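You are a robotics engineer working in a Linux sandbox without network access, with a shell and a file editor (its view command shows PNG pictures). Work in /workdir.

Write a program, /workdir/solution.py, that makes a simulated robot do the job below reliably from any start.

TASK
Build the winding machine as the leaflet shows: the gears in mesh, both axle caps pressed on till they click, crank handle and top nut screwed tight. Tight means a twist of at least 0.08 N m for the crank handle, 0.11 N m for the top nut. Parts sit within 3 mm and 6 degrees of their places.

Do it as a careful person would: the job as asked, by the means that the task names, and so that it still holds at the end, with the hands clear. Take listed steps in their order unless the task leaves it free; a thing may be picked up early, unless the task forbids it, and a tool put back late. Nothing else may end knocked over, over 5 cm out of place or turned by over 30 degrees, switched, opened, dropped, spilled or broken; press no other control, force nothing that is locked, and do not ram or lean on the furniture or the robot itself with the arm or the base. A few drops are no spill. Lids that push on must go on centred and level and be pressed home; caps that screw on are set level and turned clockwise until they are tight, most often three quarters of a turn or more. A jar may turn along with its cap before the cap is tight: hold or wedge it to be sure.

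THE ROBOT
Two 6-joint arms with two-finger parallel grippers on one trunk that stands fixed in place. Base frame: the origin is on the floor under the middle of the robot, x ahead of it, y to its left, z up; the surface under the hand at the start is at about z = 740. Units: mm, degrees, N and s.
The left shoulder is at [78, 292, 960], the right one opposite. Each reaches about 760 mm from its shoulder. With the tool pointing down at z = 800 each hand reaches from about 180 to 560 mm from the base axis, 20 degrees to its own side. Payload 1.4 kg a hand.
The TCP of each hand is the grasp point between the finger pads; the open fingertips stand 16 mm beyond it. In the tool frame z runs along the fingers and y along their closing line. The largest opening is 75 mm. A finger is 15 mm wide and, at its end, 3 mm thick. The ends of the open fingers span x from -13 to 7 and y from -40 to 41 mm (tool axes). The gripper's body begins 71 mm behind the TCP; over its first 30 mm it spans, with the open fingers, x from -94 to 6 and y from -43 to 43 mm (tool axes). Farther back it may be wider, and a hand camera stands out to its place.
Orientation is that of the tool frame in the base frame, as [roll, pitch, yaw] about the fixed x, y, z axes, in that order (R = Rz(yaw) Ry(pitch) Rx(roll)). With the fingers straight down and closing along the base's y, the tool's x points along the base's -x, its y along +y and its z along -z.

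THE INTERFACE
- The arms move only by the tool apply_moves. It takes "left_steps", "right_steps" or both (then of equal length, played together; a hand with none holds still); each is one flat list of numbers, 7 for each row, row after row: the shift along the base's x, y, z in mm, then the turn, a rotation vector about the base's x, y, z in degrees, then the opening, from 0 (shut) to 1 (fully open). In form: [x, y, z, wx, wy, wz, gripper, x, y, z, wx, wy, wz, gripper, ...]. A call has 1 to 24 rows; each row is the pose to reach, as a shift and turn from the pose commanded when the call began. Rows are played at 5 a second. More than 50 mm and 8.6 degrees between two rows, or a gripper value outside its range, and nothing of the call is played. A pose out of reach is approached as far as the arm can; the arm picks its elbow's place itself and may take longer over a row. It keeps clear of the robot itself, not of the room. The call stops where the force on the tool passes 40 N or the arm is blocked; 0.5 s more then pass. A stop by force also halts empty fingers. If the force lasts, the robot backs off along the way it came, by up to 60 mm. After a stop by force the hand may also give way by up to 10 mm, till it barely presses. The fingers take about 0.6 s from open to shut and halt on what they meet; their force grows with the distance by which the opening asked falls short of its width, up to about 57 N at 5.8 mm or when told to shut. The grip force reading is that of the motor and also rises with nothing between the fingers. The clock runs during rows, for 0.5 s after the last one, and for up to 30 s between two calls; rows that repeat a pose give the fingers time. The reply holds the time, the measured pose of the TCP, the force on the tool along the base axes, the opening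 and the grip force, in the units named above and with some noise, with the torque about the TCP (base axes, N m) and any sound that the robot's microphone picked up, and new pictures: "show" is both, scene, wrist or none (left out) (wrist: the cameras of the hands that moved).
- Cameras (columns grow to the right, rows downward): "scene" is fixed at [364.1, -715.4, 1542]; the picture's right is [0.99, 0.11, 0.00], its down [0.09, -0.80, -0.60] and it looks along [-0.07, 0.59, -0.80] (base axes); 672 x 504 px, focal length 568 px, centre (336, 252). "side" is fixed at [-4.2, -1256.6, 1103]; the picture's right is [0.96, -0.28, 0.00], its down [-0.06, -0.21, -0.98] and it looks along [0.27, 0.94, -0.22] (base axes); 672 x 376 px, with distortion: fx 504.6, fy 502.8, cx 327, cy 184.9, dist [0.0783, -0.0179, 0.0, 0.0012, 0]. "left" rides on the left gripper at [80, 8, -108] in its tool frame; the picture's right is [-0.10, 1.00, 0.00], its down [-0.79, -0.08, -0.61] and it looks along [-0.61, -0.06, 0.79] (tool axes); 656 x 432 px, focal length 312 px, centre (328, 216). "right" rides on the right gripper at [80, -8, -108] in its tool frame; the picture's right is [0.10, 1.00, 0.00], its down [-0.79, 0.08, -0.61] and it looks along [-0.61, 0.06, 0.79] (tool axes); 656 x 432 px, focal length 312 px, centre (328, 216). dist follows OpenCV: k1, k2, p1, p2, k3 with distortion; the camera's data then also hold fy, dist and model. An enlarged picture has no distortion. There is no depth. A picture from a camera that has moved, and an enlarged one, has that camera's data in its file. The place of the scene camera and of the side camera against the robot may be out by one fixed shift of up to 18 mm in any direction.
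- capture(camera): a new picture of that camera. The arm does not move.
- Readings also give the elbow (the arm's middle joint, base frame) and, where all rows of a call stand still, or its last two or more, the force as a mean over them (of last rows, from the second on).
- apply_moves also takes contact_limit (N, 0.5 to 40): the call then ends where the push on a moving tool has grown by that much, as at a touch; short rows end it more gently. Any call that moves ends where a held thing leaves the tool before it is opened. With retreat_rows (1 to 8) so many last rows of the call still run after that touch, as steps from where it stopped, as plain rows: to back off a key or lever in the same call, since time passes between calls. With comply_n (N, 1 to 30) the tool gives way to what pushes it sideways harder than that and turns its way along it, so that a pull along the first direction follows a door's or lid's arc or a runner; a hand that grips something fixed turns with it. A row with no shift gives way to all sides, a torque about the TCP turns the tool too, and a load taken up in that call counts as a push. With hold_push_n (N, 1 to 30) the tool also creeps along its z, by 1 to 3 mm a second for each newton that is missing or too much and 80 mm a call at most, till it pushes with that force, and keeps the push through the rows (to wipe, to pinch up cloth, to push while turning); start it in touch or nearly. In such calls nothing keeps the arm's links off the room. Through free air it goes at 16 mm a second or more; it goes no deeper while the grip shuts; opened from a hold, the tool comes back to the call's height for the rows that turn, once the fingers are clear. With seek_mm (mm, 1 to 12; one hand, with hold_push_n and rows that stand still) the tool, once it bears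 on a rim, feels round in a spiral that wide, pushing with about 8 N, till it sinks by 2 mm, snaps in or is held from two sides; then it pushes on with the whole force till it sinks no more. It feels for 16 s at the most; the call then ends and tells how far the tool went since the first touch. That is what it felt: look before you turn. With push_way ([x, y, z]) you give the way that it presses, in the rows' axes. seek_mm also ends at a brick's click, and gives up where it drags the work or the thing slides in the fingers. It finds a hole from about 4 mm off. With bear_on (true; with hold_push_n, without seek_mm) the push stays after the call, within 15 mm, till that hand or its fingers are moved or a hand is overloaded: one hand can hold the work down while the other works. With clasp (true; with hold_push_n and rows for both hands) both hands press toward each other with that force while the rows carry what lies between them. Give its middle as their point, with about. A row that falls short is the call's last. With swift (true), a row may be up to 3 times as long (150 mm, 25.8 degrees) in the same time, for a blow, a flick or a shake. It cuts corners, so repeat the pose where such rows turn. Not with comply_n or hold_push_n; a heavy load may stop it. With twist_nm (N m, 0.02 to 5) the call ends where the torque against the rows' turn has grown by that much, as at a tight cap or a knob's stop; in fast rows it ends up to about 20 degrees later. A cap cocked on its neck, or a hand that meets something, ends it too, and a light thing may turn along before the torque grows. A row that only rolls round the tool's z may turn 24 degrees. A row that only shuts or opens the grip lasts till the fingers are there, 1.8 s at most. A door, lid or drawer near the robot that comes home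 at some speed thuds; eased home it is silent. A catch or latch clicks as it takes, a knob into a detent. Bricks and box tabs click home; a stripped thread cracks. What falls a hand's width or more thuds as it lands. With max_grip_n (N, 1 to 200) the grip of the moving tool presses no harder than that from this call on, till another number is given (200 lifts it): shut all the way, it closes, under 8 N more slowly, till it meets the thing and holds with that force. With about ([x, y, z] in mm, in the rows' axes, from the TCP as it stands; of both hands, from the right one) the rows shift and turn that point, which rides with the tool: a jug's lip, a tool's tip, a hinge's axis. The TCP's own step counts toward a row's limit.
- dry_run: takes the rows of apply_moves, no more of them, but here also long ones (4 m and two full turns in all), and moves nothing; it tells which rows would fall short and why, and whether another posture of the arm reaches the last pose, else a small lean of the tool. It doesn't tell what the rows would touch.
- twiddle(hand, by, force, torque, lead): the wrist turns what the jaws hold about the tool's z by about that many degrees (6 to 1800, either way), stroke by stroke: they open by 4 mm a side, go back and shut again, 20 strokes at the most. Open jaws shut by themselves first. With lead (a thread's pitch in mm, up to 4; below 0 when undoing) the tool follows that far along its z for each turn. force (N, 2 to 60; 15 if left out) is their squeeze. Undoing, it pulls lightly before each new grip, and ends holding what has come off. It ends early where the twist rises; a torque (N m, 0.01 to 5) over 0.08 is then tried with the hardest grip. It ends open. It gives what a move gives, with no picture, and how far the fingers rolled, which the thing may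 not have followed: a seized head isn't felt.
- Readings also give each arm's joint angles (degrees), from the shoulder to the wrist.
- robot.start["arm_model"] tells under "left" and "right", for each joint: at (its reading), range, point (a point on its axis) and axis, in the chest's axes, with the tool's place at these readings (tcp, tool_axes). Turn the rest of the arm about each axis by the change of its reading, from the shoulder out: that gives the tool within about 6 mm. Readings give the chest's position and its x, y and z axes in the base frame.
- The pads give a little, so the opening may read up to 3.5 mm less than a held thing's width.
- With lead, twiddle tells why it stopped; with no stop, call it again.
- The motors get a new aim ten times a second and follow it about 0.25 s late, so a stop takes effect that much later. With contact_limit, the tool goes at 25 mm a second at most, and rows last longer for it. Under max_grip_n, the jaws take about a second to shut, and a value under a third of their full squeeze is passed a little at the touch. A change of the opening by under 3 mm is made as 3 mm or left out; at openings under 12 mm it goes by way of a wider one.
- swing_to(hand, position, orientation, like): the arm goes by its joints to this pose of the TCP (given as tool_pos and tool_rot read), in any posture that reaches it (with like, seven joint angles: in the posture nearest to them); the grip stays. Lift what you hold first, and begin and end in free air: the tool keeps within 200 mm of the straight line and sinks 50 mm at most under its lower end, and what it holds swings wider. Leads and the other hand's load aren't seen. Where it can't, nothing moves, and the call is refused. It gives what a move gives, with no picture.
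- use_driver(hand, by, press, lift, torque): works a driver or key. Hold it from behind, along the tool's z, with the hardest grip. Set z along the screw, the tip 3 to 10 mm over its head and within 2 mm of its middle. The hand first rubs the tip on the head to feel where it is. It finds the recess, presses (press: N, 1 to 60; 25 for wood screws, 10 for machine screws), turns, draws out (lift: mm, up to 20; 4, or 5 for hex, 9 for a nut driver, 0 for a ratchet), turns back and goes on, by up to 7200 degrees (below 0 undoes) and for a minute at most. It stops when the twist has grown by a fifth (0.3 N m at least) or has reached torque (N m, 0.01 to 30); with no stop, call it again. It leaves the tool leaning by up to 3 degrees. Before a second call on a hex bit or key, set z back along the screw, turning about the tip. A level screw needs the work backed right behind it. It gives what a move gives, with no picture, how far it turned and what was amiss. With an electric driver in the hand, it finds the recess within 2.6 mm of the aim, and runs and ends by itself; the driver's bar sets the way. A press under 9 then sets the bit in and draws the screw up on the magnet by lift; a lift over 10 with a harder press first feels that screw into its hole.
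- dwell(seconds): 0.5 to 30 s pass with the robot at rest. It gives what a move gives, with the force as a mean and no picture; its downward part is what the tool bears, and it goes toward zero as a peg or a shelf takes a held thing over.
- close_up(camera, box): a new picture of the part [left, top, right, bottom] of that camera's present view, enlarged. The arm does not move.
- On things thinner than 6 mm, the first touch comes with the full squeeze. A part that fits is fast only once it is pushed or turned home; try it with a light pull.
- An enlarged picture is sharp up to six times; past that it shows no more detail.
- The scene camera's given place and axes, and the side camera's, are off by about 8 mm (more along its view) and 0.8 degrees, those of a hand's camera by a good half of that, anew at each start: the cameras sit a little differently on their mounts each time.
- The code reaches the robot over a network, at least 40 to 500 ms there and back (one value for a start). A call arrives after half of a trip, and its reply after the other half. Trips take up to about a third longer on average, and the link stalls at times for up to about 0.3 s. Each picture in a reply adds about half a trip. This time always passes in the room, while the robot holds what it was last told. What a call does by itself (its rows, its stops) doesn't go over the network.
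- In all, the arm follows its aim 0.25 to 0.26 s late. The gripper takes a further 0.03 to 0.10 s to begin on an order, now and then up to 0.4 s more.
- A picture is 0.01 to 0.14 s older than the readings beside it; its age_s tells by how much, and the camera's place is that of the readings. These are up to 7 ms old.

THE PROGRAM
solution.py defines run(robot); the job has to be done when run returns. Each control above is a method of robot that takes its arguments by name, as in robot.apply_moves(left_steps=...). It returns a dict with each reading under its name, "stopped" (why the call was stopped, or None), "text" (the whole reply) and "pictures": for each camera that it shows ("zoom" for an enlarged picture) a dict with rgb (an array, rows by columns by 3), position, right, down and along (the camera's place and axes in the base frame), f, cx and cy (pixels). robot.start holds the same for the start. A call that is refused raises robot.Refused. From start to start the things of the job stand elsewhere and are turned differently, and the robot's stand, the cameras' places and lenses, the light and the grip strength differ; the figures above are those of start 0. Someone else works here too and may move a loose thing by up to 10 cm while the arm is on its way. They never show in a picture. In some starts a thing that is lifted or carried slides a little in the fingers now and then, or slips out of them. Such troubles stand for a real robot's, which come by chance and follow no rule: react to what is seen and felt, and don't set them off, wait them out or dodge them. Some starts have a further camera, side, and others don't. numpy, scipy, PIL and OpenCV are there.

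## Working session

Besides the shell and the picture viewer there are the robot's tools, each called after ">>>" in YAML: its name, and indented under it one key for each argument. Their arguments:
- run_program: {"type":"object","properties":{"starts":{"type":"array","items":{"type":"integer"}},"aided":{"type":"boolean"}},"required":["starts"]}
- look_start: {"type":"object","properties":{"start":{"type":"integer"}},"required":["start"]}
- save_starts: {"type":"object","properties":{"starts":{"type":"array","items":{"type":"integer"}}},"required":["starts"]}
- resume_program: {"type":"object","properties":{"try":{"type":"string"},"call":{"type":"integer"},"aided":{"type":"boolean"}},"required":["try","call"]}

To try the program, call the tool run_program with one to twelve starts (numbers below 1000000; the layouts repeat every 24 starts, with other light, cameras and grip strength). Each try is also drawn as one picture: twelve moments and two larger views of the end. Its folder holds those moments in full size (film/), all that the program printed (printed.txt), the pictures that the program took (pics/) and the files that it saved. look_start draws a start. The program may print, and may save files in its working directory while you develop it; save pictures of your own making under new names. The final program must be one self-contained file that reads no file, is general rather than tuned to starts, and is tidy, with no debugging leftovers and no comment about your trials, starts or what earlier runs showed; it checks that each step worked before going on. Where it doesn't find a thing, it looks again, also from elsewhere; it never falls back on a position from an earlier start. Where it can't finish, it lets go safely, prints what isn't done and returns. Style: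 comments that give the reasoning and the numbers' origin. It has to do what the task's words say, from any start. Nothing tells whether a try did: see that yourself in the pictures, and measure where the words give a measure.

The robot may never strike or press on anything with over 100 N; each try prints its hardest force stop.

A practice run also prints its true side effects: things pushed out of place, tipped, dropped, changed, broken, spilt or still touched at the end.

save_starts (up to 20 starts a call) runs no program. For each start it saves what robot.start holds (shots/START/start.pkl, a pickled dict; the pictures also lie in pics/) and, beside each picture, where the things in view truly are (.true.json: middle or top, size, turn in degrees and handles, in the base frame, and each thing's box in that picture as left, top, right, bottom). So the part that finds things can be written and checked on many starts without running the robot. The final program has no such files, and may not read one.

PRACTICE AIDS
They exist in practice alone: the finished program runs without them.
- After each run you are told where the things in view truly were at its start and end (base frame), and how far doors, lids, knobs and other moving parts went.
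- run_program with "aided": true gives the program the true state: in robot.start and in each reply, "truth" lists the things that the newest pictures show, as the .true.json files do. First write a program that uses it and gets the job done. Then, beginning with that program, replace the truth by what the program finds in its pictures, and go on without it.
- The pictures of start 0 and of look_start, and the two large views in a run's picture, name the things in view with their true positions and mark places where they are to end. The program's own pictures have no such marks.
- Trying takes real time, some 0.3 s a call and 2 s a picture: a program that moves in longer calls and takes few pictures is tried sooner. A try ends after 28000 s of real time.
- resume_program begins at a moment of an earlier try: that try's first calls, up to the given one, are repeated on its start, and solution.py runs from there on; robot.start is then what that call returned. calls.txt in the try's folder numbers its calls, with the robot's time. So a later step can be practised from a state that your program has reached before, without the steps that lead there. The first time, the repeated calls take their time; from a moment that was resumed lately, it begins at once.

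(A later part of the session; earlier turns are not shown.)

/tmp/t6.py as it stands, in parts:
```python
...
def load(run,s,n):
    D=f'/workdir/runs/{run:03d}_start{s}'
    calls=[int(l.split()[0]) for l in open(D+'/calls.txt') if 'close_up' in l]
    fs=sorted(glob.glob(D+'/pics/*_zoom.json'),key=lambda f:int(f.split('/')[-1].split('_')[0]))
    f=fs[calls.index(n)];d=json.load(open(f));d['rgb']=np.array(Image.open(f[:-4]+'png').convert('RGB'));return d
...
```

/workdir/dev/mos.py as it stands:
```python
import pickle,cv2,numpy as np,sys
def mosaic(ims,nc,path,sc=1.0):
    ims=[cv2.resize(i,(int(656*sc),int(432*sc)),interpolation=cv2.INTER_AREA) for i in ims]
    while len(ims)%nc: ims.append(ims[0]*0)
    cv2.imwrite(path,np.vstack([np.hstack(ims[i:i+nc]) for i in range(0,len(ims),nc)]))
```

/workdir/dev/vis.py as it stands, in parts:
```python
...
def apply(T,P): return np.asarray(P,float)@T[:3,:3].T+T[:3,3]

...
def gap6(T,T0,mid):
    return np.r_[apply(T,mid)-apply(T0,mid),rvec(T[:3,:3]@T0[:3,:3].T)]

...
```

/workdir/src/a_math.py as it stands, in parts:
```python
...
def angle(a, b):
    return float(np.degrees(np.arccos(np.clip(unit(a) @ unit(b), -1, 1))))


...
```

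```bash
cd /workdir; cat src/d_arm.py; sed -n 1,40p src/k_job.py
```

```text
from c_world import *

# ---------------------------------------------------------------- moving one arm

# A joint trails its command by [1, load, direction, direction * |load|] . weights (degrees; load in N m).
# These are the weights that friction usually gives, and how far each move's end may teach them to differ.
LAG = np.c_[np.zeros((6, 2)), [0.58, 0.42, 0.67, 1.0, 0.98, 1.0], [0, 0.14, 0.1, 0, 0, 0]]
LAG_RANGE = np.array([0.4, 0.25, 0.45, 0.15])
# Behind its motor a joint bends (degrees per N m) and has play (degrees to each side).
BENDING = np.array([0, 0.09, 0.16, 0.7, 0.8, 0])
PLAY = np.array([0.16, 0.08, 0.08, 0.08, 0.08, 0.08])
WANDER = np.array([0.06, 0.07, 0.07, 0.09, 0.09, 0.09])  # what this model leaves unexplained, degrees
STIFFNESS = np.radians([80, 80, 80, 10, 10, 10])  # N m per degree between command and joint
PAD = np.array([0, 0, 9.0])  # the point between the pads that takes a part, 6.5 mm from the fingertips


class Stopped(Trouble):
    """The robot ended a move by itself."""


def gravity_torques(hand, q):
    """N m on each joint from upper arm, forearm, wrist and hand, taken as 0.5, 0.7, 0.35 and 0.9 kg."""
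    T, points, axes = links(hand, q)
    centres = np.array([(points[1] + points[2]) / 2, (points[2] + points[3]) / 2, points[4], apply(T, [-44, 0, -105])])
    kg = np.array([0.5, 0.7, 0.35, 0.9])
    return np.array([-0.00981 * kg[n:] @ np.cross(centres[n:] - p, UP) @ a
                     for n, p, a in zip((0, 0, 1, 2, 3, 3), points, axes)])


def camera_pose(data):
    u, _, v = np.linalg.svd(np.array([data["right"], data["down"], data["along"]]).T)
    return pose(data["position"], u @ v)


class Arm:
    def __init__(self, robot, hand, belief):
        self.robot, self.hand, self.belief = robot, hand, belief
        # Errors: six joint offsets, bendings, plays and wanders, and the shoulder's place.
        self.errors = np.r_[np.zeros(6), BENDING, PLAY, np.zeros(9)]
        self.at = belief.enrol(self, np.r_[0.7, 1.2, 1.2, 2.5, 2, 2, 0.4 * BENDING, 0.4 * PLAY, WANDER, 0, 0, 0])
        self.way, self.q, self.clicked, self.pushing, self.watching = np.zeros(6), None, False, 0.0, None
        # Over the table the TCP is read right to some millimetres, which ties the shoulder to the joints' errors.
        usual = tool([380, 250 * SIDE[hand], 850])
        undo = -jacobian(hand, ik(hand, usual), usual[:3, 3])[:3] @ self.error_terms(ik(hand, usual))
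        self.errors[24:] = undo @ self.errors[:24]
        belief.transform(slice(self.at.stop - 3, self.at.stop), undo @ np.eye(len(belief.P))[self.at][:24],
                         np.eye(3) * 5 ** 2)
        self.fingers = Thing(belief, "fingers", Fingers())
        self.fingers.put(pose(), spread(0, 0), self)
        self.note(robot.start)
        self.aim, self.opening, self.synced, self.held = fk(hand, self.q), 1.0, False, None
        self.mount = inv(self.reading(robot.start)) @ camera_pose(robot.start["pictures"][hand])
        self.camera = Thing(belief, "camera", Fingers())
        self.camera.put(self.mount, spread(4, 0.5), self)
        self.lag = LAG.copy()
        self.lag_cov = np.tile(np.diag([0.1, 0.05, 0.15, 0.04]) ** 2, (6, 1, 1))
        self.kick = np.full((6, 2), 1.5)

    # -- where it is

    def reading(self, reply):
        R = Rotation.from_euler("xyz", reply[self.hand + "_tool_rot"], degrees=True).as_matrix()
        return pose(reply[self.hand + "_tool_pos"], R)

    def note(self, reply):
        """Takes the joint angles from a reply, sharpened by the tool's position, which has finer digits."""
        q, T = np.delete(reply[self.hand + "_joint angles"], 2), self.reading(reply)
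        J = jacobian(self.hand, q, T[:3, 3]) / np.array([0.1] * 3 + [0.05] * 3)[:, None]
        miss = gap6(T, fk(self.hand, q)) / np.array([0.1] * 3 + [0.05] * 3)
        self.arrive(q + np.linalg.solve(J.T @ J + np.eye(6) / 0.05 ** 2, J.T @ miss))
        self.fingers.shape.gap = self.gap = reply[self.hand + "_finger_gap"]
        self.clicked |= any("heard" in line and ("snap" in line or "click" in line) for line in reply["text"].splitlines())
        self.reply = reply

    def arrive(self, q):
        """The wander of the joints is forgotten over some 25 degrees of travel."""
        moved = np.zeros(6) if self.q is None else q - self.q
        self.q, self.way = q, np.clip(self.way + moved / PLAY * (np.abs(moved) > 0.05), -1, 1)
        keep = np.exp(-np.linalg.norm(moved) / 25)
        at = slice(self.at.start + 18, self.at.start + 24)
        self.errors[18:24] *= keep
        self.belief.transform(at, keep * np.eye(len(self.belief.P))[at], np.diag((1 - keep ** 2) * WANDER ** 2))
        self.correct(0)

    def error_terms(self, q):
        return np.hstack([np.eye(6), np.diag(gravity_torques(self.hand, q)), np.diag(-self.way), np.eye(6)])

    def true_pose(self, q):
        return pose(self.errors[24:]) @ fk(self.hand, q + self.error_terms(q) @ self.errors[:24])

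    def joints_for(self, T):
        q = true = ik(self.hand, pose(-self.errors[24:]) @ T)
        for _ in range(2):
            q = true - self.error_terms(q) @ self.errors[:24]
        return q

    def solve(self, Ts):
        """The same for a stack of poses, with the arm taken to sag as it does now."""
        return ik(self.hand, pose(-self.errors[24:]) @ Ts) - self.error_terms(self.q) @ self.errors[:24]

    def correct(self, step):
        self.errors = self.errors + step
        self.pose = self.true_pose(self.q)

    def slopes(self, point):
        J, terms = np.zeros((6, len(self.belief.P))), self.error_terms(self.q)
        J[:, self.at] = np.c_[jacobian(self.hand, self.q + terms @ self.errors[:24], point) @ terms, np.eye(6, 3)]
        return J

    # -- commands

    def send(self, commands, opening=None, **options):
        """Plays joint commands, a row each; steps too long for a row are split."""
        self.opening = self.opening if opening is None else float(np.clip(opening, 0, 1))
        poses = [self.aim]
        for q in commands:
            T, last = fk(self.hand, np.clip(q, LOW - [0, 0, 5, 0, 0, 0], HIGH)), poses[-1]
            step = gap6(T, last)
            n = int(max(np.linalg.norm(step[:3]) / 48, np.linalg.norm(step[3:]) / 8.3)) + 1
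            poses += [between(last, T, (i + 1) / n) for i in range(n)]
        for i in range(1, len(poses), 24):
            rows = [float(x) for T in poses[i:i + 24] for x in (*gap6(T, self.aim), self.opening)]
            reply = self.robot.apply_moves(**{self.hand + "_steps": rows}, **options)
            self.aim = poses[i:i + 24][-1]
            self.heed(reply)

    def heed(self, reply):
        self.note(reply)
        if reply["stopped"]:
            self.sync()
            raise Stopped(f"the {self.hand} arm was {reply['stopped'].split(';')[0]}")

    def sync(self, q=None):
        """Rows count from the commanded pose, which a stop or the robot's own pressing leaves some 15 mm in
        doubt. Only swing_to sets it outright; a swing to where the arm is doesn't move it."""
        self.aim = fk(self.hand, self.command(np.clip(self.q if q is None else q, LOW + 2, HIGH - 2)))
        self.synced, self.pushing = False, 0.0
        with contextlib.suppress(self.robot.Refused):
            self.note(self.robot.swing_to(
                hand=self.hand, position=self.aim[:3, 3].tolist(),
                orientation=Rotation.from_matrix(self.aim[:3, :3]).as_euler("xyz", degrees=True).tolist()))
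            self.synced = True

    def lag_terms(self, q, direction):
        load = gravity_torques(self.hand, q)
        return np.c_[np.ones(6), load, direction + 0 * load, direction * np.abs(load)]

    def command(self, q, direction=0.0):
        """The command that holds the joints at q: mid-way in their friction, or just pulling them along."""
        return q + (self.lag_terms(q, direction) * self.lag).sum(1)

    def follow(self, path, free=True, extra=0.0, relax=True, **options):
        """Takes the joints along the path, a row for each point, leading each by its friction."""
        direction, run, commands, last = np.zeros(6), np.zeros(6), [], self.q
        for q in path:
            direction = np.clip(direction + (q - last) / 0.15, -1, 1)
            run = np.where(run * (q - last) < 0, 0, run) + q - last
            commands.append(self.command(q, direction) + extra)
            last = q
        self.send(commands + commands[-1:] + [self.command(last) + extra] * relax, **options)
        short = np.linalg.norm(gap6(fk(self.hand, last), fk(self.hand, self.q)) * [1, 1, 1, 3, 3, 3])
        if short > 25:
            self.sync()
            raise Stopped(f"the {self.hand} arm fell {short:.0f} mm short")
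        if free and self.synced:
            for j, terms in enumerate(self.lag_terms(last, direction)):
                if abs(run[j]) > 0.8:
                    C = self.lag_cov[j] + np.diag([0.02, 0.003, 0.02, 0.003]) ** 2
                    gain = C @ terms / (terms @ C @ terms + 0.16 ** 2)
                    # An unnoticed touch must not pass for friction, hence the limits.
                    miss = np.clip(last[j] - self.q[j], -0.6, 0.6)
                    self.lag[j] = np.clip(self.lag[j] + gain * miss, LAG[j] - LAG_RANGE, LAG[j] + LAG_RANGE)
                    self.lag_cov[j] = C - np.outer(gain, terms @ C)

    @staticmethod
    def eased(steps):
        """Shares of a way for about this many full steps, with a slow start and a slower end."""
        n = int(np.ceil(1.4 * steps)) + 2
        return np.sin(np.pi / 2 * np.arange(1, n + 1) / n) ** 2

    def travel(self, q, pace):
        """Straight in joint space; pace is in mm a row."""
        step = gap6(fk(self.hand, q), fk(self.hand, self.q))
        steps = max(np.linalg.norm(step[:3]), 5.5 * np.linalg.norm(step[3:])) / pace
        self.follow([self.q + t * (q - self.q) for t in self.eased(steps)])

    def line(self, T, pace=12.0, about=(0, 0, 0), **how):
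        """Takes a point of the tool frame along a straight line."""
        A, B = self.pose @ pose(about), T @ pose(about)
        step = gap6(B, A)
        steps = max(np.linalg.norm(step[:3]), 3 * np.linalg.norm(step[3:])) / pace
        poses = [between(A, B, t) @ inv(pose(about)) for t in self.eased(steps)]
        self.follow([self.joints_for(P) for P in poses], **how)

    def rise(self, mm, pace=8.0):
        """Straight up, or as far as the arm reaches."""
        heights = np.linspace(0, mm, int(mm / 5) + 2)
        reached = np.cumprod(leeway(self.solve(np.array([raised(self.pose, z) for z in heights[1:]]))) > -3)
        self.line(raised(self.pose, heights[reached.sum()]), pace, PAD, free=False)

    def dipped(self, T, mm, point=(0, 0, 0)):
        """T after the shoulder alone has lowered this point of the tool by mm."""
        q = self.joints_for(T)
        q[1] -= mm / jacobian(self.hand, q, apply(T, point))[2, 1]
        return self.true_pose(q)

    def dip(self, mm, point=(0, 0, 0), tolerance=1.0):
        """Lowers by the shoulder alone. The other joints stay stuck in their friction, so the aim holds."""
        shoulder, lever = np.eye(6)[1], jacobian(self.hand, self.q, apply(self.pose, point))[2, 1]
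        goal, lead = self.q[1] - mm / lever, 0.0
        for _ in range(3):
            step = goal - self.q[1]
            if step * np.sign(mm) * -lever < tolerance:
                break
            self.follow([self.q + t * step * shoulder for t in self.eased(abs(step * lever) / 2.5)], False, lead * shoulder)
            lead += 0.6 * (goal - self.q[1])

    def trim(self, T, point=(0, 0, 0), tolerance=0.3, rolling=False):
        """Brings a point of the tool onto the arc along which the shoulder will take it to its place in T.
        A stuck joint jumps 0.4 degrees once it breaks loose, so the light wrist joints are given kicks of
        one row instead: beyond about 1.5 times their friction they move 0.45 degrees per degree more."""
        joints = [3, 4, 5] if rolling else [3, 4]
        for _ in range(6):
            miss, J = gap6(T, self.pose, point), jacobian(self.hand, self.q, apply(self.pose, point))
            rows = [0, 1, 2, 5] if rolling else [0, 1, 2]
            A = J[np.ix_(rows, joints + [1])]
            want = np.linalg.solve(A.T @ A + 0.02 * np.eye(len(rows)), A.T @ miss[rows])[:-1]
            off = np.abs(want) * np.maximum(np.linalg.norm(J[:3, joints], axis=0), 0.7)
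            if np.linalg.norm(off) < tolerance:
                break
            if np.abs(want).max() > 4:
                raise Trouble(f"the {self.hand} arm is far off its aim")
            if np.abs(want).max() > 0.8:
                self.follow([self.q + np.eye(6)[joints].T @ want * t for t in (0.5, 0.8, 1)])
                continue
            active = [(j, w) for j, w, o in zip(joints, want, off) if o > 0.55 * tolerance]
            before, rest = self.q, self.command(self.q)
            friction, kick = self.command(self.q, 1.0) - rest, np.zeros(6)
            for j, w in active:
                kick[j] = np.sign(w) * (self.kick[j, int(w > 0)] * friction[j] + 0.85 * abs(w) / 0.45)
            self.send([rest, rest + kick, rest])
            for j, w in active:
                short = 0.85 * abs(w) - np.sign(w) * (self.q[j] - before[j])
                side = j, int(w > 0)
                self.kick[side] = np.clip(self.kick[side] + np.clip(0.6 * short / friction[j], -0.15, 0.15), 1.2, 1.8)

    def grip(self, gap, newtons=200.0):
        """A row that does nothing else lasts until the fingers have arrived."""
        self.opening = float(np.clip(gap / 75, 0, 1))
        self.heed(self.robot.apply_moves(**{self.hand + "_steps": [0.0] * 6 + [self.opening]}, max_grip_n=newtons))

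    def loosen(self, square_degrees):
        """Contact bends the arm behind its motors by an amount that no reading shows."""
        at = slice(self.at.start + 18, self.at.start + 24)
        self.belief.P[at, at] += square_degrees * np.diag([0.5, 0.5, 0.7, 1, 1, 1]) ** 2

    def pull(self, T, point):
        """The level force at a point of the tool that has bent the two soft wrist joints away from the pose T.
        Their friction, worth up to 2 N, comes on top of it."""
        levers = np.degrees(jacobian(self.hand, self.q, apply(self.pose, point))[:2, 3:5]) / 1000
        return np.r_[np.linalg.lstsq(levers.T, (STIFFNESS * (self.q - self.joints_for(T)))[3:5], rcond=0.2)[0], 0]

    def push(self, q, point, newtons):
        """Presses down at a point of the tool, which at the joint angles q just bears on the work. Each joint
        is led by what that force would bend it, so that the point neither slides nor tips. Beyond 11 degrees
        of lead the robot takes the arm for blocked, so its own pressing has to add the rest."""
        torque = -np.degrees(jacobian(self.hand, q, apply(fk(self.hand, q), point))[2]) / 1000
        lead = torque * (1 / STIFFNESS + BENDING)
        hold, led = self.command(q, np.clip(torque / 0.05, -1, 1)), min(newtons, 8.8 / np.abs(lead).max())
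        if led > self.pushing:
            self.send([hold + lead * n for n in np.r_[np.linspace(self.pushing, led, 5)[1:], led]])
            self.pushing = led
        if newtons > led + 2:
            self.press(min(newtons + 4, 30))

    def rub(self, point, newtons, roll):
        """Bears with 2 N on a point of the tool while the wrist wipes it to and fro in all directions with
        a force too small to shift the base, and rolls by up to these degrees. A part on its opening's rim slips in."""
        q, t = self.q, np.arange(46)
        levers = np.degrees(jacobian(self.hand, q, apply(self.pose, point))[:3]) / 1000
        waves = np.sin(2 * np.pi * t[:, None] / [7, 9.7, 15])
        wipes = np.c_[np.zeros((len(t), 3)), newtons * waves[:, :2] @ levers[:2, 3:5], roll * STIFFNESS[5] * waves[:, 2]]
        bearing = -2.0 * levers[2]
        self.send([self.command(q, np.clip(np.r_[bearing[:3], wipe[3:]] / 0.05, -1, 1))
                   + (bearing + wipe) * (1 / STIFFNESS + BENDING) for wipe in wipes])
        self.send([self.command(self.q)])

    def press(self, newtons, **seek):
        """Has the robot's own control press straight down; sync has to follow."""
        rows = ([0.0] * 6 + [self.opening]) * (4 if seek else 10)
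        self.note(self.robot.apply_moves(**{self.hand + "_steps": rows}, hold_push_n=newtons, push_way=[0, 0, -1], **seek))

    def turn(self, axis, G, start, end, **how):
        """Takes the grasp G round the z axis of a pose, some 8 degrees a row, with a soft start and end."""
        shares = np.cumsum([0.4] + [1] * int(abs(end - start) / 8) + [0.4])
        self.follow([self.joints_for(axis @ spin(start + (end - start) * s / shares[-1]) @ G) for s in shares], **how)

    def picture(self, box=(0, 0, 656, 432)):
        data = self.robot.close_up(camera=self.hand, box=[float(x) for x in box])["pictures"]["zoom"]
        self.arrive((self.q + ik(self.hand, camera_pose(data) @ inv(self.mount))) / 2)
        return Picture(data)
from j_carry import *

# ---------------------------------------------------------------- the leaflet's steps

TEETH = {SPINDLE: 12, IDLER: 16, LARGE: 36}
WASHER = DECK + 2  # the gears rest on washers
HOME = 2.0  # a part seen no higher than this over its seat is home; the task allows 3 mm
TURNED = spread((2, 2, 1), 0.2)  # how far a stroke may shift what it turns


def quarters(yaw):
    return np.where(yaw % 90, np.inf, 0)


class Steps(Carry):
    def on_base(self, x, z):
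        return lambda: self.base.pose @ pose([x, 0, z])

    def on_spindle(self, z):
        return lambda: self.things["spindle gear"].pose @ pose([0, 0, z])

    def meshing(self, shape, x, mate):
        """The seat that is turned so that a tooth faces a gap of the mate, which lies toward -x."""
        def place():
            yaw = heading((inv(self.base.pose) @ mate.pose)[:3, 0])
            return self.on_base(x, WASHER)() @ spin(180 - (TEETH[mate.shape] * yaw + 180) / TEETH[shape])

        def awkward(yaw):
            """The crank's insert should end up well away from the spindle and within a hand's easy reach."""
            turn = np.radians(yaw)[..., None]
            P = apply(place(), CRANK * (np.cos(turn) * [1, 0, 0] + np.sin(turn) * [0, 1, 0]))
            stack = np.linalg.norm(P - self.on_base(TALL_X, WASHER)()[:3, 3], axis=-1)
            reach = np.hypot(P[..., 0] - 60, np.abs(P[..., 1]) - 300)
            return sum((np.maximum(excess, 0) / 15) ** 2 for excess in (145 - stack, reach - 440, 320 - P[..., 0]))

        return Seat(place, (0, 20, 50), awkward if shape is LARGE else np.zeros_like, (-1, 0, 1))

    # -- parts that slide on; the heights are those of the openings over each seat

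    def put_spindle(self, arm, seat):
```

```bash
cd /workdir; cat src/l_run.py src/g_sight.py; cat dev/rig.py
```

```text
from k_job import *

# ---------------------------------------------------------------- the whole job, and what to do when a step fails


class Job(Steps):
    def __init__(self, robot):
        super().__init__(robot)
        self.fast, self.turned = set(), collections.Counter()
        spindle, idler, large = (self.things[name + " gear"] for name in ("spindle", "idler", "large"))
        screwing = dict(window=(0, -2, -4))
        # In the leaflet's order: part, seat, how it is put there, and how it is made fast.
        self.steps = [
            ("spindle gear", Seat(self.on_base(TALL_X, WASHER), (5, 40, 80, 145)), self.put_spindle, None),
            ("idler gear", self.meshing(IDLER, IDLER_X, spindle), self.put_gear, None),
            ("large gear", self.meshing(LARGE, LARGE_X, idler), self.put_gear, None),
            ("first cap", Seat(self.on_base(IDLER_X, DECK + 24.5), (0, 15, 35)), self.put_cap, self.fasten_cap),
            ("second cap", Seat(self.on_base(LARGE_X, DECK + 24.5), (0, 15, 35)), self.put_cap, self.fasten_cap),
            ("yarn plate", Seat(self.on_spindle(40.3), (6, 40, 105), quarters, carrier=spindle), self.put_plate, None),
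            ("winding core", Seat(self.on_spindle(56.3), (0, 40, 88), window=(-5, -2, 0, 2, 5), carrier=spindle), self.put_core, None),
            ("top nut", Seat(self.on_base(TALL_X, DECK + 118), (5, 20, 40), **screwing), self.put_nut, self.tighten_nut),
            ("crank handle", Seat(lambda: pose(apply(large.pose, [CRANK, 0, 2]), self.base.pose[:3, :3]), (4, 20, 40),
                                  carrier=large, **screwing), self.put_handle, self.tighten_handle),
            ("yarn guide", Seat(self.on_base(SOCKET_X, DECK - 15), (7, 20, 35),
                                lambda yaw: np.where(yaw % 180, np.inf, 0)), self.put_guide, None)]

    def holder(self):
        return next((arm for arm in self.arms.values() if arm.held), None)

    def lift_off(self, arm, seat):
        """A held part that is fast or jammed on its axle is left there, a loose one lifted off."""
        try:
            if self.engaged(arm.held) <= 0 or self.lifts(arm):
                return self.lift(arm, self.engaged(arm.held) + 30)
        except Stopped:
            if self.engaged(arm.held) <= 0:
                raise
        self.leave(arm, seat, self.engaged(arm.held) + 30)

    def free_hands(self, seat):
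        """Gets both hands out of whatever they touch."""
        for arm in self.arms.values():
            part, arm.watching = arm.held, None
            arm.sync()
            if part and part.parent is not arm:
                arm.held = None
            elif part and arm.gap < 8:
                part.hand_to(None, spread(0, 0))
                arm.held, part.known = None, False
        for arm in sorted(self.arms.values(), key=lambda a: a.held is not None):
            if arm.held:
                self.lift_off(arm, seat)
                continue
            arm.grip(min(max(arm.gap, 30) + OPEN, 75))
            if arm.pose[2, 2] > -0.5:
                arm.line(backed(arm.pose, 12), 6, free=False)
            self.lift(arm, np.clip(ABOVE_ALL - arm.pose[2, 3], 10, 80))

    def recover(self, part, seat, regrip):
        self.free_hands(seat)
        holder = self.holder()
        if holder and not any(self.look(holder, part, doubt) for doubt in (SLID, 9 * SLID)):
            regrip = True
        arm = self.other(holder) if holder else self.arms["left" if self.base.mid[1] > 0 else "right"]
        self.find_slab(arm, self.base, *self.base.pose[:2, 3])
        if holder:
            self.park(arm)
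            if regrip:
                self.set_down(holder, seat)
                self.calibrate(holder)
        elif part.parent is self.base or not part.known:
            last = part.pose
            if not self.at_seat(arm, part, seat):
                part.put(last, spread(1, 1))
                part.known = False
                self.fast.discard(part)

    def at_seat(self, arm, part, seat):
        """Looks whether a part that has left the hand is on its axle; the handle, anywhere round the large gear."""
        gear, point = self.things["large gear"], apply(seat(), [0, 0, max(seat.rises) / 2])
        past = [t for t in self.things.values() if t.parent is self.base and t is not part]
        for eye in arm, self.other(arm):
            self.park(self.other(eye))
            if not self.view(eye, point, 300, -40 * SIDE[eye.hand], 25, past) or not self.look(eye, self.base, SHOVED):
                continue
            if part.shape is HANDLE:
                places = [gear.pose @ spin(yaw) @ pose([CRANK, 0, 4]) for yaw in range(0, 360, 6)]
            else:
                places = [raised(seat(), z) for z in range(0, max(seat.rises) - 10, 4)]
            pic, score = self.pick(eye, part, places, spread(1.5, (1.5, 1.5, max(part.shape.period / 3, 1))))
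            if score > 0.52 and self.measure(eye, pic, part):
                if part.shape is HANDLE:
                    gear.local = gear.local @ spin(heading(self.offset(part, gear.pose)))
                self.height(eye, part, seat, heading((inv(seat()) @ part.pose)[:3, 0]), self.offset(part, seat())[2])
                return True
        return False

    def prepare(self):
        for _ in range(3):
            try:
                return self.survey()
            except (Trouble, self.robot.Refused) as trouble:
                print(f"While looking round: {trouble}.")
                self.free_hands(None)
        raise Trouble("the table could not be surveyed")

    def build(self, name, seat, put, fasten):
        part = self.things[name]

        def placed():
            return part.parent is self.base and (fasten or self.offset(part, seat())[2] < HOME)

        for attempt in range(10):
            try:
                self.wary = attempt > 0
                if attempt:
                    self.recover(part, seat, attempt % 2 == 0)
                if seat.carrier and not placed() and not self.holder():
                    self.see_gear(seat.carrier)
                if not placed():
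                    put(self.holder() or self.obtain(part, seat), seat)
                if fasten and part not in self.fast:
                    fasten(part, seat)
                if placed() and (not fasten or part in self.fast):
                    return
                print(f"The {name} is not home yet.")
            except (Trouble, self.robot.Refused) as trouble:
                print(f"At the {name}: {trouble}.")
        raise Trouble(f"the {name} could not be fitted")

    def retire(self, seat):
        """Leaves both hands empty and clear. With a seat, the step there was broken off."""
        if seat:
            with contextlib.suppress(Trouble, self.robot.Refused):
                self.free_hands(seat)
        for arm in self.arms.values():
            for _ in range(3):
                with contextlib.suppress(Trouble, self.robot.Refused):
                    if arm.held:
                        self.set_down(arm, seat)
                    self.park(arm)
                    break


def run(robot):
    job = Job(robot)
    left = list(job.steps)
    try:
        job.prepare()
        while left:
            job.build(*left[0])
            left.pop(0)
    except (Trouble, robot.Refused) as trouble:
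        print(f"Giving up, since {trouble}. Not done: {', '.join(step[0] for step in left)}.")
    job.retire(left[0][1] if left else None)
    if not left:
        print("The winding machine is built.")
from f_plan import *

# ---------------------------------------------------------------- following known things with the hands' cameras

FOUND = 0.42  # share of a shape's edges that a picture must show; fits in a wrong place stay near 0.25
Match = collections.namedtuple("Match", "score edges pose lesson")  # the pose is in the camera's frame


class Sight:
    def __init__(self, robot):
        self.robot, self.belief = robot, Belief()
        self.arms = {hand: Arm(robot, hand, self.belief) for hand in SIDE}
        self.things = {name: Thing(self.belief, name, shape) for name, shape in KIT.items()}
        self.base, self.leaflet, self.random = self.things["base"], None, np.random.default_rng(0)
        lens = robot.start["pictures"]["left"]
        self.focal, self.frame = lens["f"], np.array(lens["rgb"].shape[1::-1], float)

    def scene(self, *skip):
        return Scene(self.things.values(), self.leaflet, skip)

    def zoom(self, arm, points, margin=6.0):
        """A picture enlarged as far as it still shows these points with a margin in mm."""
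        P = apply(inv(arm.camera.pose), points)
        P[:, 2] = np.maximum(P[:, 2], 30)
        u, border = self.frame / 2 + self.focal * P[:, :2] / P[:, 2:], margin * self.focal / P[:, 2].mean()
        lo, hi = np.clip(u.min(0) - border, 0, self.frame), np.clip(u.max(0) + border, 0, self.frame)
        half = np.clip(((hi - lo) / self.frame).max(), 1 / 6, 1) * self.frame / 2
        mid = np.clip((lo + hi) / 2, half, self.frame - half)
        return arm.picture(np.clip(np.r_[mid - half, mid + half], 0, np.tile(self.frame, 2)))

    def hiders(self, arm, thing):
        """What may stand between this arm's camera and the thing, with poses in the camera's frame."""
        if thing is arm.fingers:
            return []
        back = inv(arm.camera.pose)
        others = [a.fingers for a in self.arms.values()] + list(self.things.values())
        # Only the yarn guide stands in something; else a board that is known a little too high would hide edges.
        others = [o for o in others if SLABS.get(o.shape) != 6 or thing.shape is GUIDE]
        return [(o.shape, back @ o.pose) for o in others if o.known and o is not thing]

    def match(self, arm, pic, thing):
        """Fits the thing from where it is expected and, the more it is in doubt, from more places around."""
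        T0, J, S = thing.seen_from(arm.camera)
        shape, others = thing.shape, self.hiders(arm, thing)
        mid, axis = apply(T0, shape.mid), T0[:3, 2]
        level = np.eye(3) - np.outer(axis, axis) * (shape.period == 0)
        doubt = (np.sqrt(np.linalg.eigvalsh(S[:3, :3])[-1])
                 + np.radians(np.sqrt(np.linalg.eigvalsh(level @ S[3:, 3:] @ level)[-1])) * shape.radius * 0.6)
        random, root = np.random.default_rng(0), np.linalg.cholesky(S)
        starts = [T0] + [nudge(T0, root @ random.normal(size=6), mid) for _ in range(int(min(doubt / 1.2, 14)))]
        if shape.period and axis @ S[3:, 3:] @ axis > (shape.period / 5) ** 2:
            starts += [T0 @ spin(shape.period * share) for share in np.arange(-2, 4) / 6 if share]
        coarse = [mm for mm in (12, 7, 4, 2.5) if mm < max(2.6, 3.5 * doubt)]
        fits = sorted((fit(shape, T, pic, T0, S, others, coarse) for T in starts), key=lambda f: -f[1] * min(f[3], 40))
        T, score, C, count = max((fit(shape, f[0], pic, T0, S, others, (1.5, 0.8, 0.5)) for f in fits[:2]),
                                 key=lambda f: f[1] * min(f[3], 40))
        if thing is self.base:
            # Its long sides fit as well a little farther along; what stands on it does not.
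            score = min(score, 2 * self.fittings(arm, pic, thing, T) - 0.5)
        # Of a held part the fingers hide much, and it is sought only where it should be.
        enough = 22 if isinstance(thing.parent, Arm) else 40
        return Match(score * min(count / enough, 1), count, T, (J, S, gap6(T, T0, shape.mid), C))

    def fittings(self, arm, pic, slab, T):
        """The share that shows of the edges of what stands on a slab, at this pose in the camera's frame:
        about 0.75 if the pose is right and 0.3 if not. Gear teeth are left out, since they may have turned."""
        parts = [(t.shape, T @ t.local) for t in self.things.values() if t.parent is slab]
        hands = [(t.shape, inv(arm.camera.pose) @ t.pose) for a in self.arms.values() for t in (a.fingers, a.held) if t]
        fits = [fit(shape, P, pic, P, spread(0.7, 0.2), [(slab.shape, T)] + hands + [p for p in parts if p[1] is not P], (1.5, 0.8))
                for shape, P in [(Shape(*slab.shape.solids[1:]), T)] + parts if shape not in (LARGE, IDLER)]
        return np.average([f[1] for f in fits] + [0.5], weights=[min(f[3], 60) * f[1] for f in fits] + [5])

    def measure(self, arm, pic, thing, moved=None):
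        """Learns from the picture where the thing is, and tells whether it was there. With moved (a
        covariance) it also tries whether the thing has shifted by about that much since it was last seen."""
        def retry(loose, doubt):
            loose.loosen(doubt)
            again = self.match(arm, pic, thing)
            if again.score > max(found.score + 0.05 * (1 + (thing is self.base)), FOUND):
                return again
            loose.loosen(-doubt)
            return found

        found = self.match(arm, pic, thing)
        if moved is not None and not (thing is self.base and found.score > 0.75):
            found = retry(thing, moved)
        # Now and then an arm is some millimetres farther off than the filter thinks.
        if thing is self.base and found.score < 0.6:
            found = retry(arm, 0.6 ** 2)
        # A held part is sought only where it should be; seen edge-on, it shows few of its edges.
        seen = found.score > (0.33 if thing is arm.held else FOUND)
        if seen:
            self.belief.learn(*found.lesson)
            if thing.parent is None and thing.shape not in SLABS:
                self.settle(thing)
        return seen

    def settle(self, part):
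        """A loose part touches what it rests on, which tells its height better than its size in a picture."""
        P = apply(part.pose, np.vstack([part.shape.corners, [0, 0, 0]]))
        ground = self.scene(part).ground(P + 0.3 * (P - part.mid))
        low = P[P[:, 2].argmin()]
        if np.ptp(ground) == 0 and abs(ground[0] - low[2]) < 8:
            J = part.slopes(low)[2:3]
            prior = J @ self.belief.P @ J.T
            share = prior[0] / (prior[0] + 1.0 ** 2)
            self.belief.learn(J, prior, share * (ground[0] - low[2]), prior * (1 - share))

    def look(self, arm, thing, moved=None, points=None):
        margin = 6 + 2 * np.sqrt(thing.seen_from(arm.camera)[2][:2, :2].trace())
        pic = self.zoom(arm, apply(thing.pose, thing.shape.corners) if points is None else points, margin)
        return self.measure(arm, pic, thing, moved)
"""practice harness: truth seeding, logging, checkpoints"""
import sys,glob,importlib;sys.path.insert(0,'/workdir/src')
top=importlib.import_module(sorted(glob.glob('/workdir/src/?_*.py'))[-1].split('/')[-1][:-3])
globals().update({k:v for k,v in vars(top).items() if not k.startswith('__')})
import pickle,time,io,traceback,g_sight,b_shape
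np.set_printoptions(precision=2,suppress=True,linewidth=190)
NAMES={'machine base':'base','gear board':'right board','machine parts board':'left board','axle cap':'first cap','axle cap2':'second cap'}
def truth(r):
    d={}
    for t in r.get('truth',[]):
        n=t['name'];n=n+'2' if NAMES.get(n,n) in d else n;d[NAMES.get(n,n)]=t
    return d
class Bot:
    def __init__(s,robot,n=0): s.r=robot;s.n=n;s.start=robot.start;s.Refused=robot.Refused;s.last=robot.start;s.truth=truth(robot.start)
    def __getattr__(s,k):
        def f(**a):
            r=getattr(s.r,k)(**a);s.n+=1
            if 'time_s' in r: s.last=r
            s.truth.update(truth(r))
            for l in r['text'].splitlines():
                if 'sound' in l or 'heard' in l or 'short' in l or 'reach' in l or 'clear' in l: print('   ##',s.n,l[:150])
            if r.get('stopped'): print('   ## stop',s.n,r['stopped'][:150])
            return r
        return f
def draw(pic,items,others=()):
    im=pic.rgb[:,:,::-1].copy()
    for i,(sh,T) in enumerate(items):
        P,V=visible_edges(sh,T,pic,[x for j,x in enumerate(items) if j!=i and not isinstance(sh,Fingers)]+list(others),spacing=6)
        for u in pic.pixels(P): cv2.circle(im,tuple(np.rint(u*16).astype(int)),9,[(255,255,0),(255,0,255),(0,255,255),(255,128,0)][i%4],-1,cv2.LINE_AA,4)
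    return im
LOG=[];VERB=[1]
_match=Sight.match;_measure=Sight.measure
def match(s,arm,pic,t,*a,**k):
    r=_match(s,arm,pic,t,*a,**k);s._m.append(r);return r
def measure(s,arm,pic,t,*a,**k):
    s._m=[];T0=t.seen_from(arm.camera)[0];c=time.process_time();ok=_measure(s,arm,pic,t,*a,**k);c=time.process_time()-c
    T=t.seen_from(arm.camera)[0];d=gap6(T,T0,t.shape.mid);n=s.robot.n
    if VERB[0]: print(f'   {n} {arm.hand[0]} {t.name[-8:]:8s} f{pic.f:.0f} sc',*[f'{m[0]:.2f}' for m in s._m],'d',np.round(d,1),f'{c:.1f}s' if ok else 'FAILED')
    cv2.imwrite(f'd{n:04d}{t.name[-4:].strip()}.jpg',draw(pic,[(t.shape,T)],s.hiders(arm,t)),[1,85])
    LOG.append(dict(n=n,name=t.name,hand=arm.hand,jpg=cv2.imencode('.jpg',pic.rgb,[1,97])[1],f=pic.f,c=pic.centre,T=T,T0=T0,cam=arm.camera.pose,gap=arm.gap,tool=inv(arm.camera.local),q=arm.q,way=arm.way,held=t.parent is arm,W=t.pose,score=max(m[0] for m in s._m),ok=ok,
       all={o.name:o.pose for o in s.things.values() if o.known}))
    s._m=[];return ok
Sight.match=match;Sight.measure=measure;Sight._m=[]
def seed(w,n,t):
    sh=KIT[n];c=np.array(t['centre']);R=rot([0,0,t['yaw']])
    if 'board' in n: c[2]=740+sh.mid[2]
    if n=="base": c[2]=740.6+sh.mid[2]
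    w.things[n].put(pose(c-R@sh.mid,R),spread((1,1,.4),(1,1,1) if t['tilt']==0 else (12,12,3)) if sh not in SLABS else spread((1,1,.2),(.05,.05,.6)))
SHAPES={k:v for k,v in vars(top).items() if isinstance(v,Shape)}
class P(pickle.Pickler):
    def persistent_id(s,o):
        if isinstance(o,Bot): return 'robot'
        if isinstance(o,Shape): return next((k for k,v in SHAPES.items() if v is o),None)
def mark(w,name=''):
    P(open(f'cp{w.robot.n}.pkl','wb')).dump({k:v for k,v in w.__dict__.items() if k!='steps'});print(f'== checkpoint {w.robot.n} {name} t={w.robot.last["time_s"]:.0f} real={time.time()-T00:.0f} cpu={time.process_time():.0f}')
def restore(cls,robot,run,n,start='*'):
    bot=Bot(robot,n)
    class U(pickle.Unpickler):
        def persistent_load(s,k): return bot if k=='robot' else SHAPES[k]
    d=U(open(glob.glob(f'/workdir/runs/{run:03d}_start{start}/cp{n}.pkl')[0],'rb')).load()
    return revive(cls,d)
def revive(cls,d):
    for a in d["arms"].values(): a.__dict__.setdefault("clicked",False)
    w=cls.__new__(cls);w.__dict__.update(d);o=Steps.__init__;Steps.__init__=lambda s,r:None
    try: cls.__init__(w,None)
    finally: Steps.__init__=o
    w.__dict__.update(d);return w
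def whole(w,first=0,last=10):
    for st in w.steps[first:last]:
        print('=====',st[0]);w.build(*st)
        try: rel(w,st[0])
        except KeyError: pass
        mark(w)
def rel(w,n):
    T=w.robot.truth;b=T['base'];t=T[n] if 'cap' not in n else min([T['first cap'],T['second cap']],key=lambda c:np.linalg.norm(w.things[n].mid-c['centre']));p=rot([0,0,-b['yaw']])@(np.array(t['centre'])-b['centre'])
    print(f'   TRUE {n}: in base',p[:2],'foot',t['foot_top_z'][0]-761,'top',t['foot_top_z'][1]-761,'yaw',wrap(t['yaw']-b['yaw']),'tilt',t['tilt'],'base',b['centre'][:2],b['yaw'],b['tilt'])
def trace(cls,*names):
    for n in names:
        def mk(f,n):
            def g(s,*a,**k):
                r=f(s,*a,**k);print(f' {s.robot.n} {n}',*[x.name if isinstance(x,Thing) else x.hand if isinstance(x,Arm) else f'{x:.1f}' for x in a if isinstance(x,(Thing,Arm,float,int))],'->',f'{r:.2f}' if isinstance(r,(float,bool,np.bool_)) else r if isinstance(r,np.ndarray) and r.ndim==1 else '');return r
            return g
        setattr(cls,n,mk(getattr(cls,n),n))
T00=time.time()
def done(): pickle.dump(LOG,open('log.pkl','wb'))
def guarded(f):
    def run(robot):
        out=sys.stdout;sys.stdout=open('log.txt','w',buffering=1)
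        try: f(robot)
        except BaseException as e:
            traceback.print_exc(file=sys.stdout);print('EXC',repr(e)[:200],[f'{x.name}:{x.lineno}' for x in traceback.extract_tb(e.__traceback__)[-5:]],file=out)
        finally: sys.stdout.flush();sys.stdout=out;done()
    return run

def layout(robot):
    from tr import things
    c=truth(robot.start)['base']['centre']
    return min(range(20),key=lambda s:np.linalg.norm(np.subtract(things(s)['machine base']['centre'],c)))
def compare(w):
    tr=w.robot.truth;out=[]
    for n,t in w.things.items():
        if not t.known: out.append(f'{n} MISSING');continue
        c=min([tr[k] for k in tr if k==n or ('cap' in k and 'cap' in n)],key=lambda c:np.linalg.norm(t.mid-c['centre']),default=None)
        if c is None: continue
        d=t.mid-c['centre'];out.append(f"{n[-7:]} {d[0]:.0f},{d[1]:.0f},{d[2]:.0f} t{angle(t.pose[:3,2],UP):.0f}/{c['tilt']}"+(f" y{wrap(heading(t.pose[:,0])-c['yaw'],360 if t.shape is LARGE else t.shape.period):.0f}" if t.shape.period else ''))
    l=tr.get('machine leaflet')
    print('CMP',' | '.join(out),'| leaflet',w.leaflet[:2,3]-l['centre'][:2] if l and w.leaflet is not None else None)
_ov=Overview.__init__
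def ov(s,pic,*a):
    _ov(s,pic,*a);im=pic.rgb[...,::-1]//2
    for k,c in dict(wood=(0,70,127),red=(0,0,127),brass=(0,127,127),green=(0,80,0),white=(127,0,127)).items(): im[s.masks[k]&s.clear]+=np.uint8(c)
    cv2.imwrite(f'd{BOT[0].n:04d}over.jpg',im)
Overview.__init__=ov
BOT=[None];_bi=Bot.__init__
def bi(s,*a): _bi(s,*a);BOT[0]=s
Bot.__init__=bi

_follow=Arm.follow
def follow(s,path,*a,**k):
    q=s.q
    try: _follow(s,path,*a,**k)
    except Stopped as e: print('FOLLOW',s.robot.n,e,'from',q,'to',path[-1],'at',s.q,s.reply[s.hand+'_joint angles'],s.pose[:3,3],s.reply[s.hand+'_force']);raise
Arm.follow=follow

_ti=Trouble.__init__
def ti(s,*a):
    _ti(s,*a);print('TROUBLE',BOT[0] and BOT[0].n,*a,[f'{x.name}:{x.lineno}' for x in traceback.extract_stack()[:-1] if 'src' in x.filename][-6:])
Trouble.__init__=ti
```

```bash
cd /workdir; cat solution.py; cat l.sh; cat tr.sh; grep -n "TROUBLE" runs/048_start15/log.txt | cut -c1-220 | head; 
```

```text
import sys;sys.path.insert(0,'/workdir/dev')
from rig import *
import j_carry
@guarded
def run(robot):
    s=layout(robot);w=Job(Bot(robot));VERB[0]=0;w.prepare();compare(w);mark(w)
    for k,height in ((4,8.5),(7,10.5)):
        name,seat,*_=w.steps[k];part=w.things[name]
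        j_carry.LEANS=((45,) if k==4 else (35,40,-40)) if s%2 else LEANS
        plan=w.plan
        arm=w.obtain(part,seat);w.wary=True;w.bring(arm,seat,35);w.hover(arm,seat,18)
        print('start',s,name,'lean',angle(arm.pose[:3,2],-UP))
        rnd=np.random.default_rng(1);foot=lambda:part.local[:3,3]
        def state(): return f'{w.offset(part,seat())-[0,0,height]}'
        def inside(): o=w.offset(part,seat());return o[2]<height-1.6 and np.hypot(*o[:2])<4
        for trial in range(5):
            a=rnd.uniform(0,6.3);bias=pose([1.3*np.cos(a),1.3*np.sin(a),0])
            for method in (0.35,0.7):
                goal=lambda:raised(w.fitted(arm,seat()@bias),height)
                arm.line(raised(goal(),6),4,foot(),free=False);w.check(arm,seat())
                arm.line(arm.dipped(goal(),-2.5,foot()),2.5,foot());w.check(arm,seat(),False)
                arm.trim(goal(),foot(),.22)
                arm.dip(w.offset(part,seat())[2]-height+3.5,foot());w.check(arm,seat());before=state()
                if not inside():
                    try: arm.rub(foot(),method,0)
                    except Stopped as e: print(e)
                    w.check(arm,seat())
                    print(trial,method,before,'->',state(),'IN' if inside() else '')
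                else: print(trial,method,before,'direct')
                arm.rise(max(height+3-w.offset(part,seat())[2],3),3)
        arm.rise(30);w.other(arm).watching=None;w.park(w.other(arm));w.set_down(arm,seat)
#!/bin/bash
# compact log: l.sh RUN_START [from-pattern] [width]
d=/workdir/runs/$(printf %03d ${1%_*})_start${1#*_}
sed -n "/${2:-.}/,\$p" $d/log.txt | grep -v "sc 0.[5-9]\|^tries\|^rect\|^flips\|^insert\|^At the\| clasp \| find \|^FOLLOW\|^Traceback\|^  File\|^    [a-z]" | grep -v '^    [ ~a-z^]*[~^]' | sed "s/', '/ /g; s/the commanded pose is now the measured one//" | cut -c1-${3:-170}
#!/bin/bash
for d in /workdir/runs/$(printf %03d $1)_start${2:-*}; do echo "--- ${d##*_}: $(grep -c 'ALL DONE' $d/log.txt)"; grep "^TROUBLE\|^=====\|not home\|thud\|crack" $d/log.txt | awk '/^=====/{c=$2" "$3;next}{print substr(c,1,9)"|"$0}' | sed "s/', '/ /g; s/TROUBLE //; s/:[0-9]*//g; s/ __init__//; s/ follow.*//; s/stopped in row [0-9]* ([a-z]* hand)//" | cut -c1-${W:-135} | head -${N:-9}; done
21:TROUBLE 68 the right arm is far off its aim ['obtain:227', 'take:110', 'trim:232']
```

```bash
cd /workdir; n=$(grep -n "far off its aim" runs/048_start15/log.txt | head -1 | cut -d: -f1); sed -n "$((n-14)),$((n+2))p" runs/048_start15/log.txt | cut -c1-200
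```

```text
tries [('op nut', 90, 0.24, 155, np.float64(0.77)), ('op nut', 15, 0.53, 131, np.float64(0.68)), ('op nut', 180, 0.41, 178, np.float64(0.7)), ('op nut', 0, 0.71, 113, np.float64(0.61))]
tries [(' plate', 0, 0.7, 374, np.float64(0.98))]
tries [('g core', 12, 0.59, 212, np.float64(0.87)), ('g core', 0, 0.59, 212, np.float64(0.89)), ('g core', 180, 0.3, 252, np.float64(0.82)), ('g core', 94, 0.27, 227, np.float64(0.83)), ('e gear', 100
tries [('e gear', 0, 0.05, 546, np.float64(0.72))]
tries [('st cap', 90, 0.6, 84, np.float64(0.8)), ('st cap', 180, 0.55, 83, np.float64(0.86)), ('st cap', 0, 0.85, 71, np.float64(0.88)), ('st cap', 22, 0.85, 70, np.float64(0.82))]
tries [('st cap', 22, 0.84, 102, np.float64(0.9)), ('st cap', 90, 0.42, 79, np.float64(0.62)), ('st cap', 180, 0.48, 118, np.float64(0.81)), ('st cap', 0, 0.83, 102, np.float64(0.84))]
tries [('e gear', 0, 0.83, 652, np.float64(0.87)), (' plate', 0, 0.18, 345, np.float64(0.64))]
insert [0.02 0.02 0.32]
tries [('e gear', 12, 0.81, 448, np.float64(0.81)), ('g core', 12, 0.21, 269, np.float64(0.8)), ('e gear', 0, 0.81, 446, np.float64(0.82)), ('g core', 0, 0.22, 261, np.float64(0.7)), ('e gear', 100, 0
tries [('r gear', 10, 0.82, 456, np.float64(0.82)), ('r gear', 0, 0.82, 456, np.float64(0.87)), ('r gear', 180, 0.93, 292, np.float64(0.26)), ('e gear', 12, 0.22, 536, np.float64(0.76)), ('g core', 12
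tries [('handle', 84, 0.73, 167, np.float64(0.78)), ('handle', 96, 0.39, 151, np.float64(0.77)), (' guide', 0, 0.3, 268, np.float64(0.78)), (' guide', 90, 0.26, 202, np.float64(0.68))]
leaflet 0.70335984 [716. -76.] 0.0
CMP base 1,3,-0 t0/0 y1 | t board 1,-0,-0 t0/0 y0 | t board 1,5,-1 t0/0 y0 | le gear 1,-2,0 t1/0 y1 | er gear 0,-3,-1 t1/0 y0 | ge gear 0,-2,-1 t1/0 y0 | rst cap 2,-2,-0 t1/0 | ond cap 0,-3,2 t1/0 | n
== checkpoint 58  t=128 real=170 cpu=50
TROUBLE 68 the right arm is far off its aim ['obtain:227', 'take:110', 'trim:232']
Traceback (most recent call last):
  File "/workdir/dev/rig.py", line 89, in run
```

```bash
cd /workdir; cat > /tmp/a1.py <<'E'
import sys,pickle;sys.path.insert(0,'/workdir/dev')
from rig import *
L=pickle.load(open('/workdir/runs/048_start15/log.pkl','rb'))
for l in L:
    if l['n']>58:
        d=gap6(l['T'],l['T0'],KIT[l['name']].mid)
        print(l['n'],l['name'],l['hand'],f"{l['f']:.0f} {l['score']:.2f}",d,apply(l['W'],KIT[l['name']].mid),'tilt',angle(l['W'][:3,2],UP),'q',l['q'])
E
python3 /tmp/a1.py; sed -n 58,72p runs/048_start15/calls.txt | cut -c1-150; ls runs/048_start15 | grep d006; cat mm.py
```

```text
60 second cap right 1870 0.85 [ 1.62 -1.81 -0.08  0.03 -0.31 -0.32] [ 435.02 -493.78  747.86] tilt 0.9006942717318075 q [-28.68  32.79  79.28  62.82  85.99 -49.43]
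63 second cap right 1507 0.71 [-0.74 -2.51 -0.97  0.29 -0.08 -0.55] [ 435.26 -493.33  746.39] tilt 1.0928600922969811 q [-17.24  27.74 123.44  -4.18 124.63  41.74]
66 second cap right 1870 0.67 [ 0.85  0.99  0.4  -0.07  0.03  0.1 ] [ 435.16 -493.38  746.82] tilt 1.0973929400726083 q [-17.    31.17 123.88  -7.35 124.96  41.65]
68 second cap right 1870 0.75 [ 0.7   0.17 15.43 15.65  1.41  7.16] [ 440.77 -506.52  747.4 ] tilt 16.33169791144058 q [-16.96  34.14 123.89 -10.81 124.95  41.65]
58 128.1 s close_up
59 132.1 s apply_moves
60 132.3 s close_up
61 133.9 s apply_moves
62 138.9 s apply_moves
63 139.1 s close_up
64 141.8 s apply_moves
65 142.7 s apply_moves
66 142.9 s close_up
67 145.6 s apply_moves
68 145.8 s close_up
d0060cap.jpg
d0063cap.jpg
d0066cap.jpg
d0068cap.jpg
import sys,glob,cv2,numpy as np;sys.path.insert(0,'/workdir/dev')
from mos import mosaic
fs=[]
for a in sys.argv[1:]:
    r,s,n=a.split('_');fs+=sorted(glob.glob(f'/workdir/runs/{int(r):03d}_start{s}/d{int(n[:4] if n[:4].isdigit() else "".join(c for c in n if c.isdigit())):04d}{"".join(c for c in n if c.isalpha())}*.jpg'))[-1:]
ims=[cv2.imread(f) for f in fs]
mosaic([np.clip(i*max(min(2.2,110/i.mean()),1),0,255).astype('uint8') for i in ims],min(3,len(fs)) if len(fs)!=4 else 2,'/workdir/v/m.jpg',.72 if len(fs)>4 else .9)
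```

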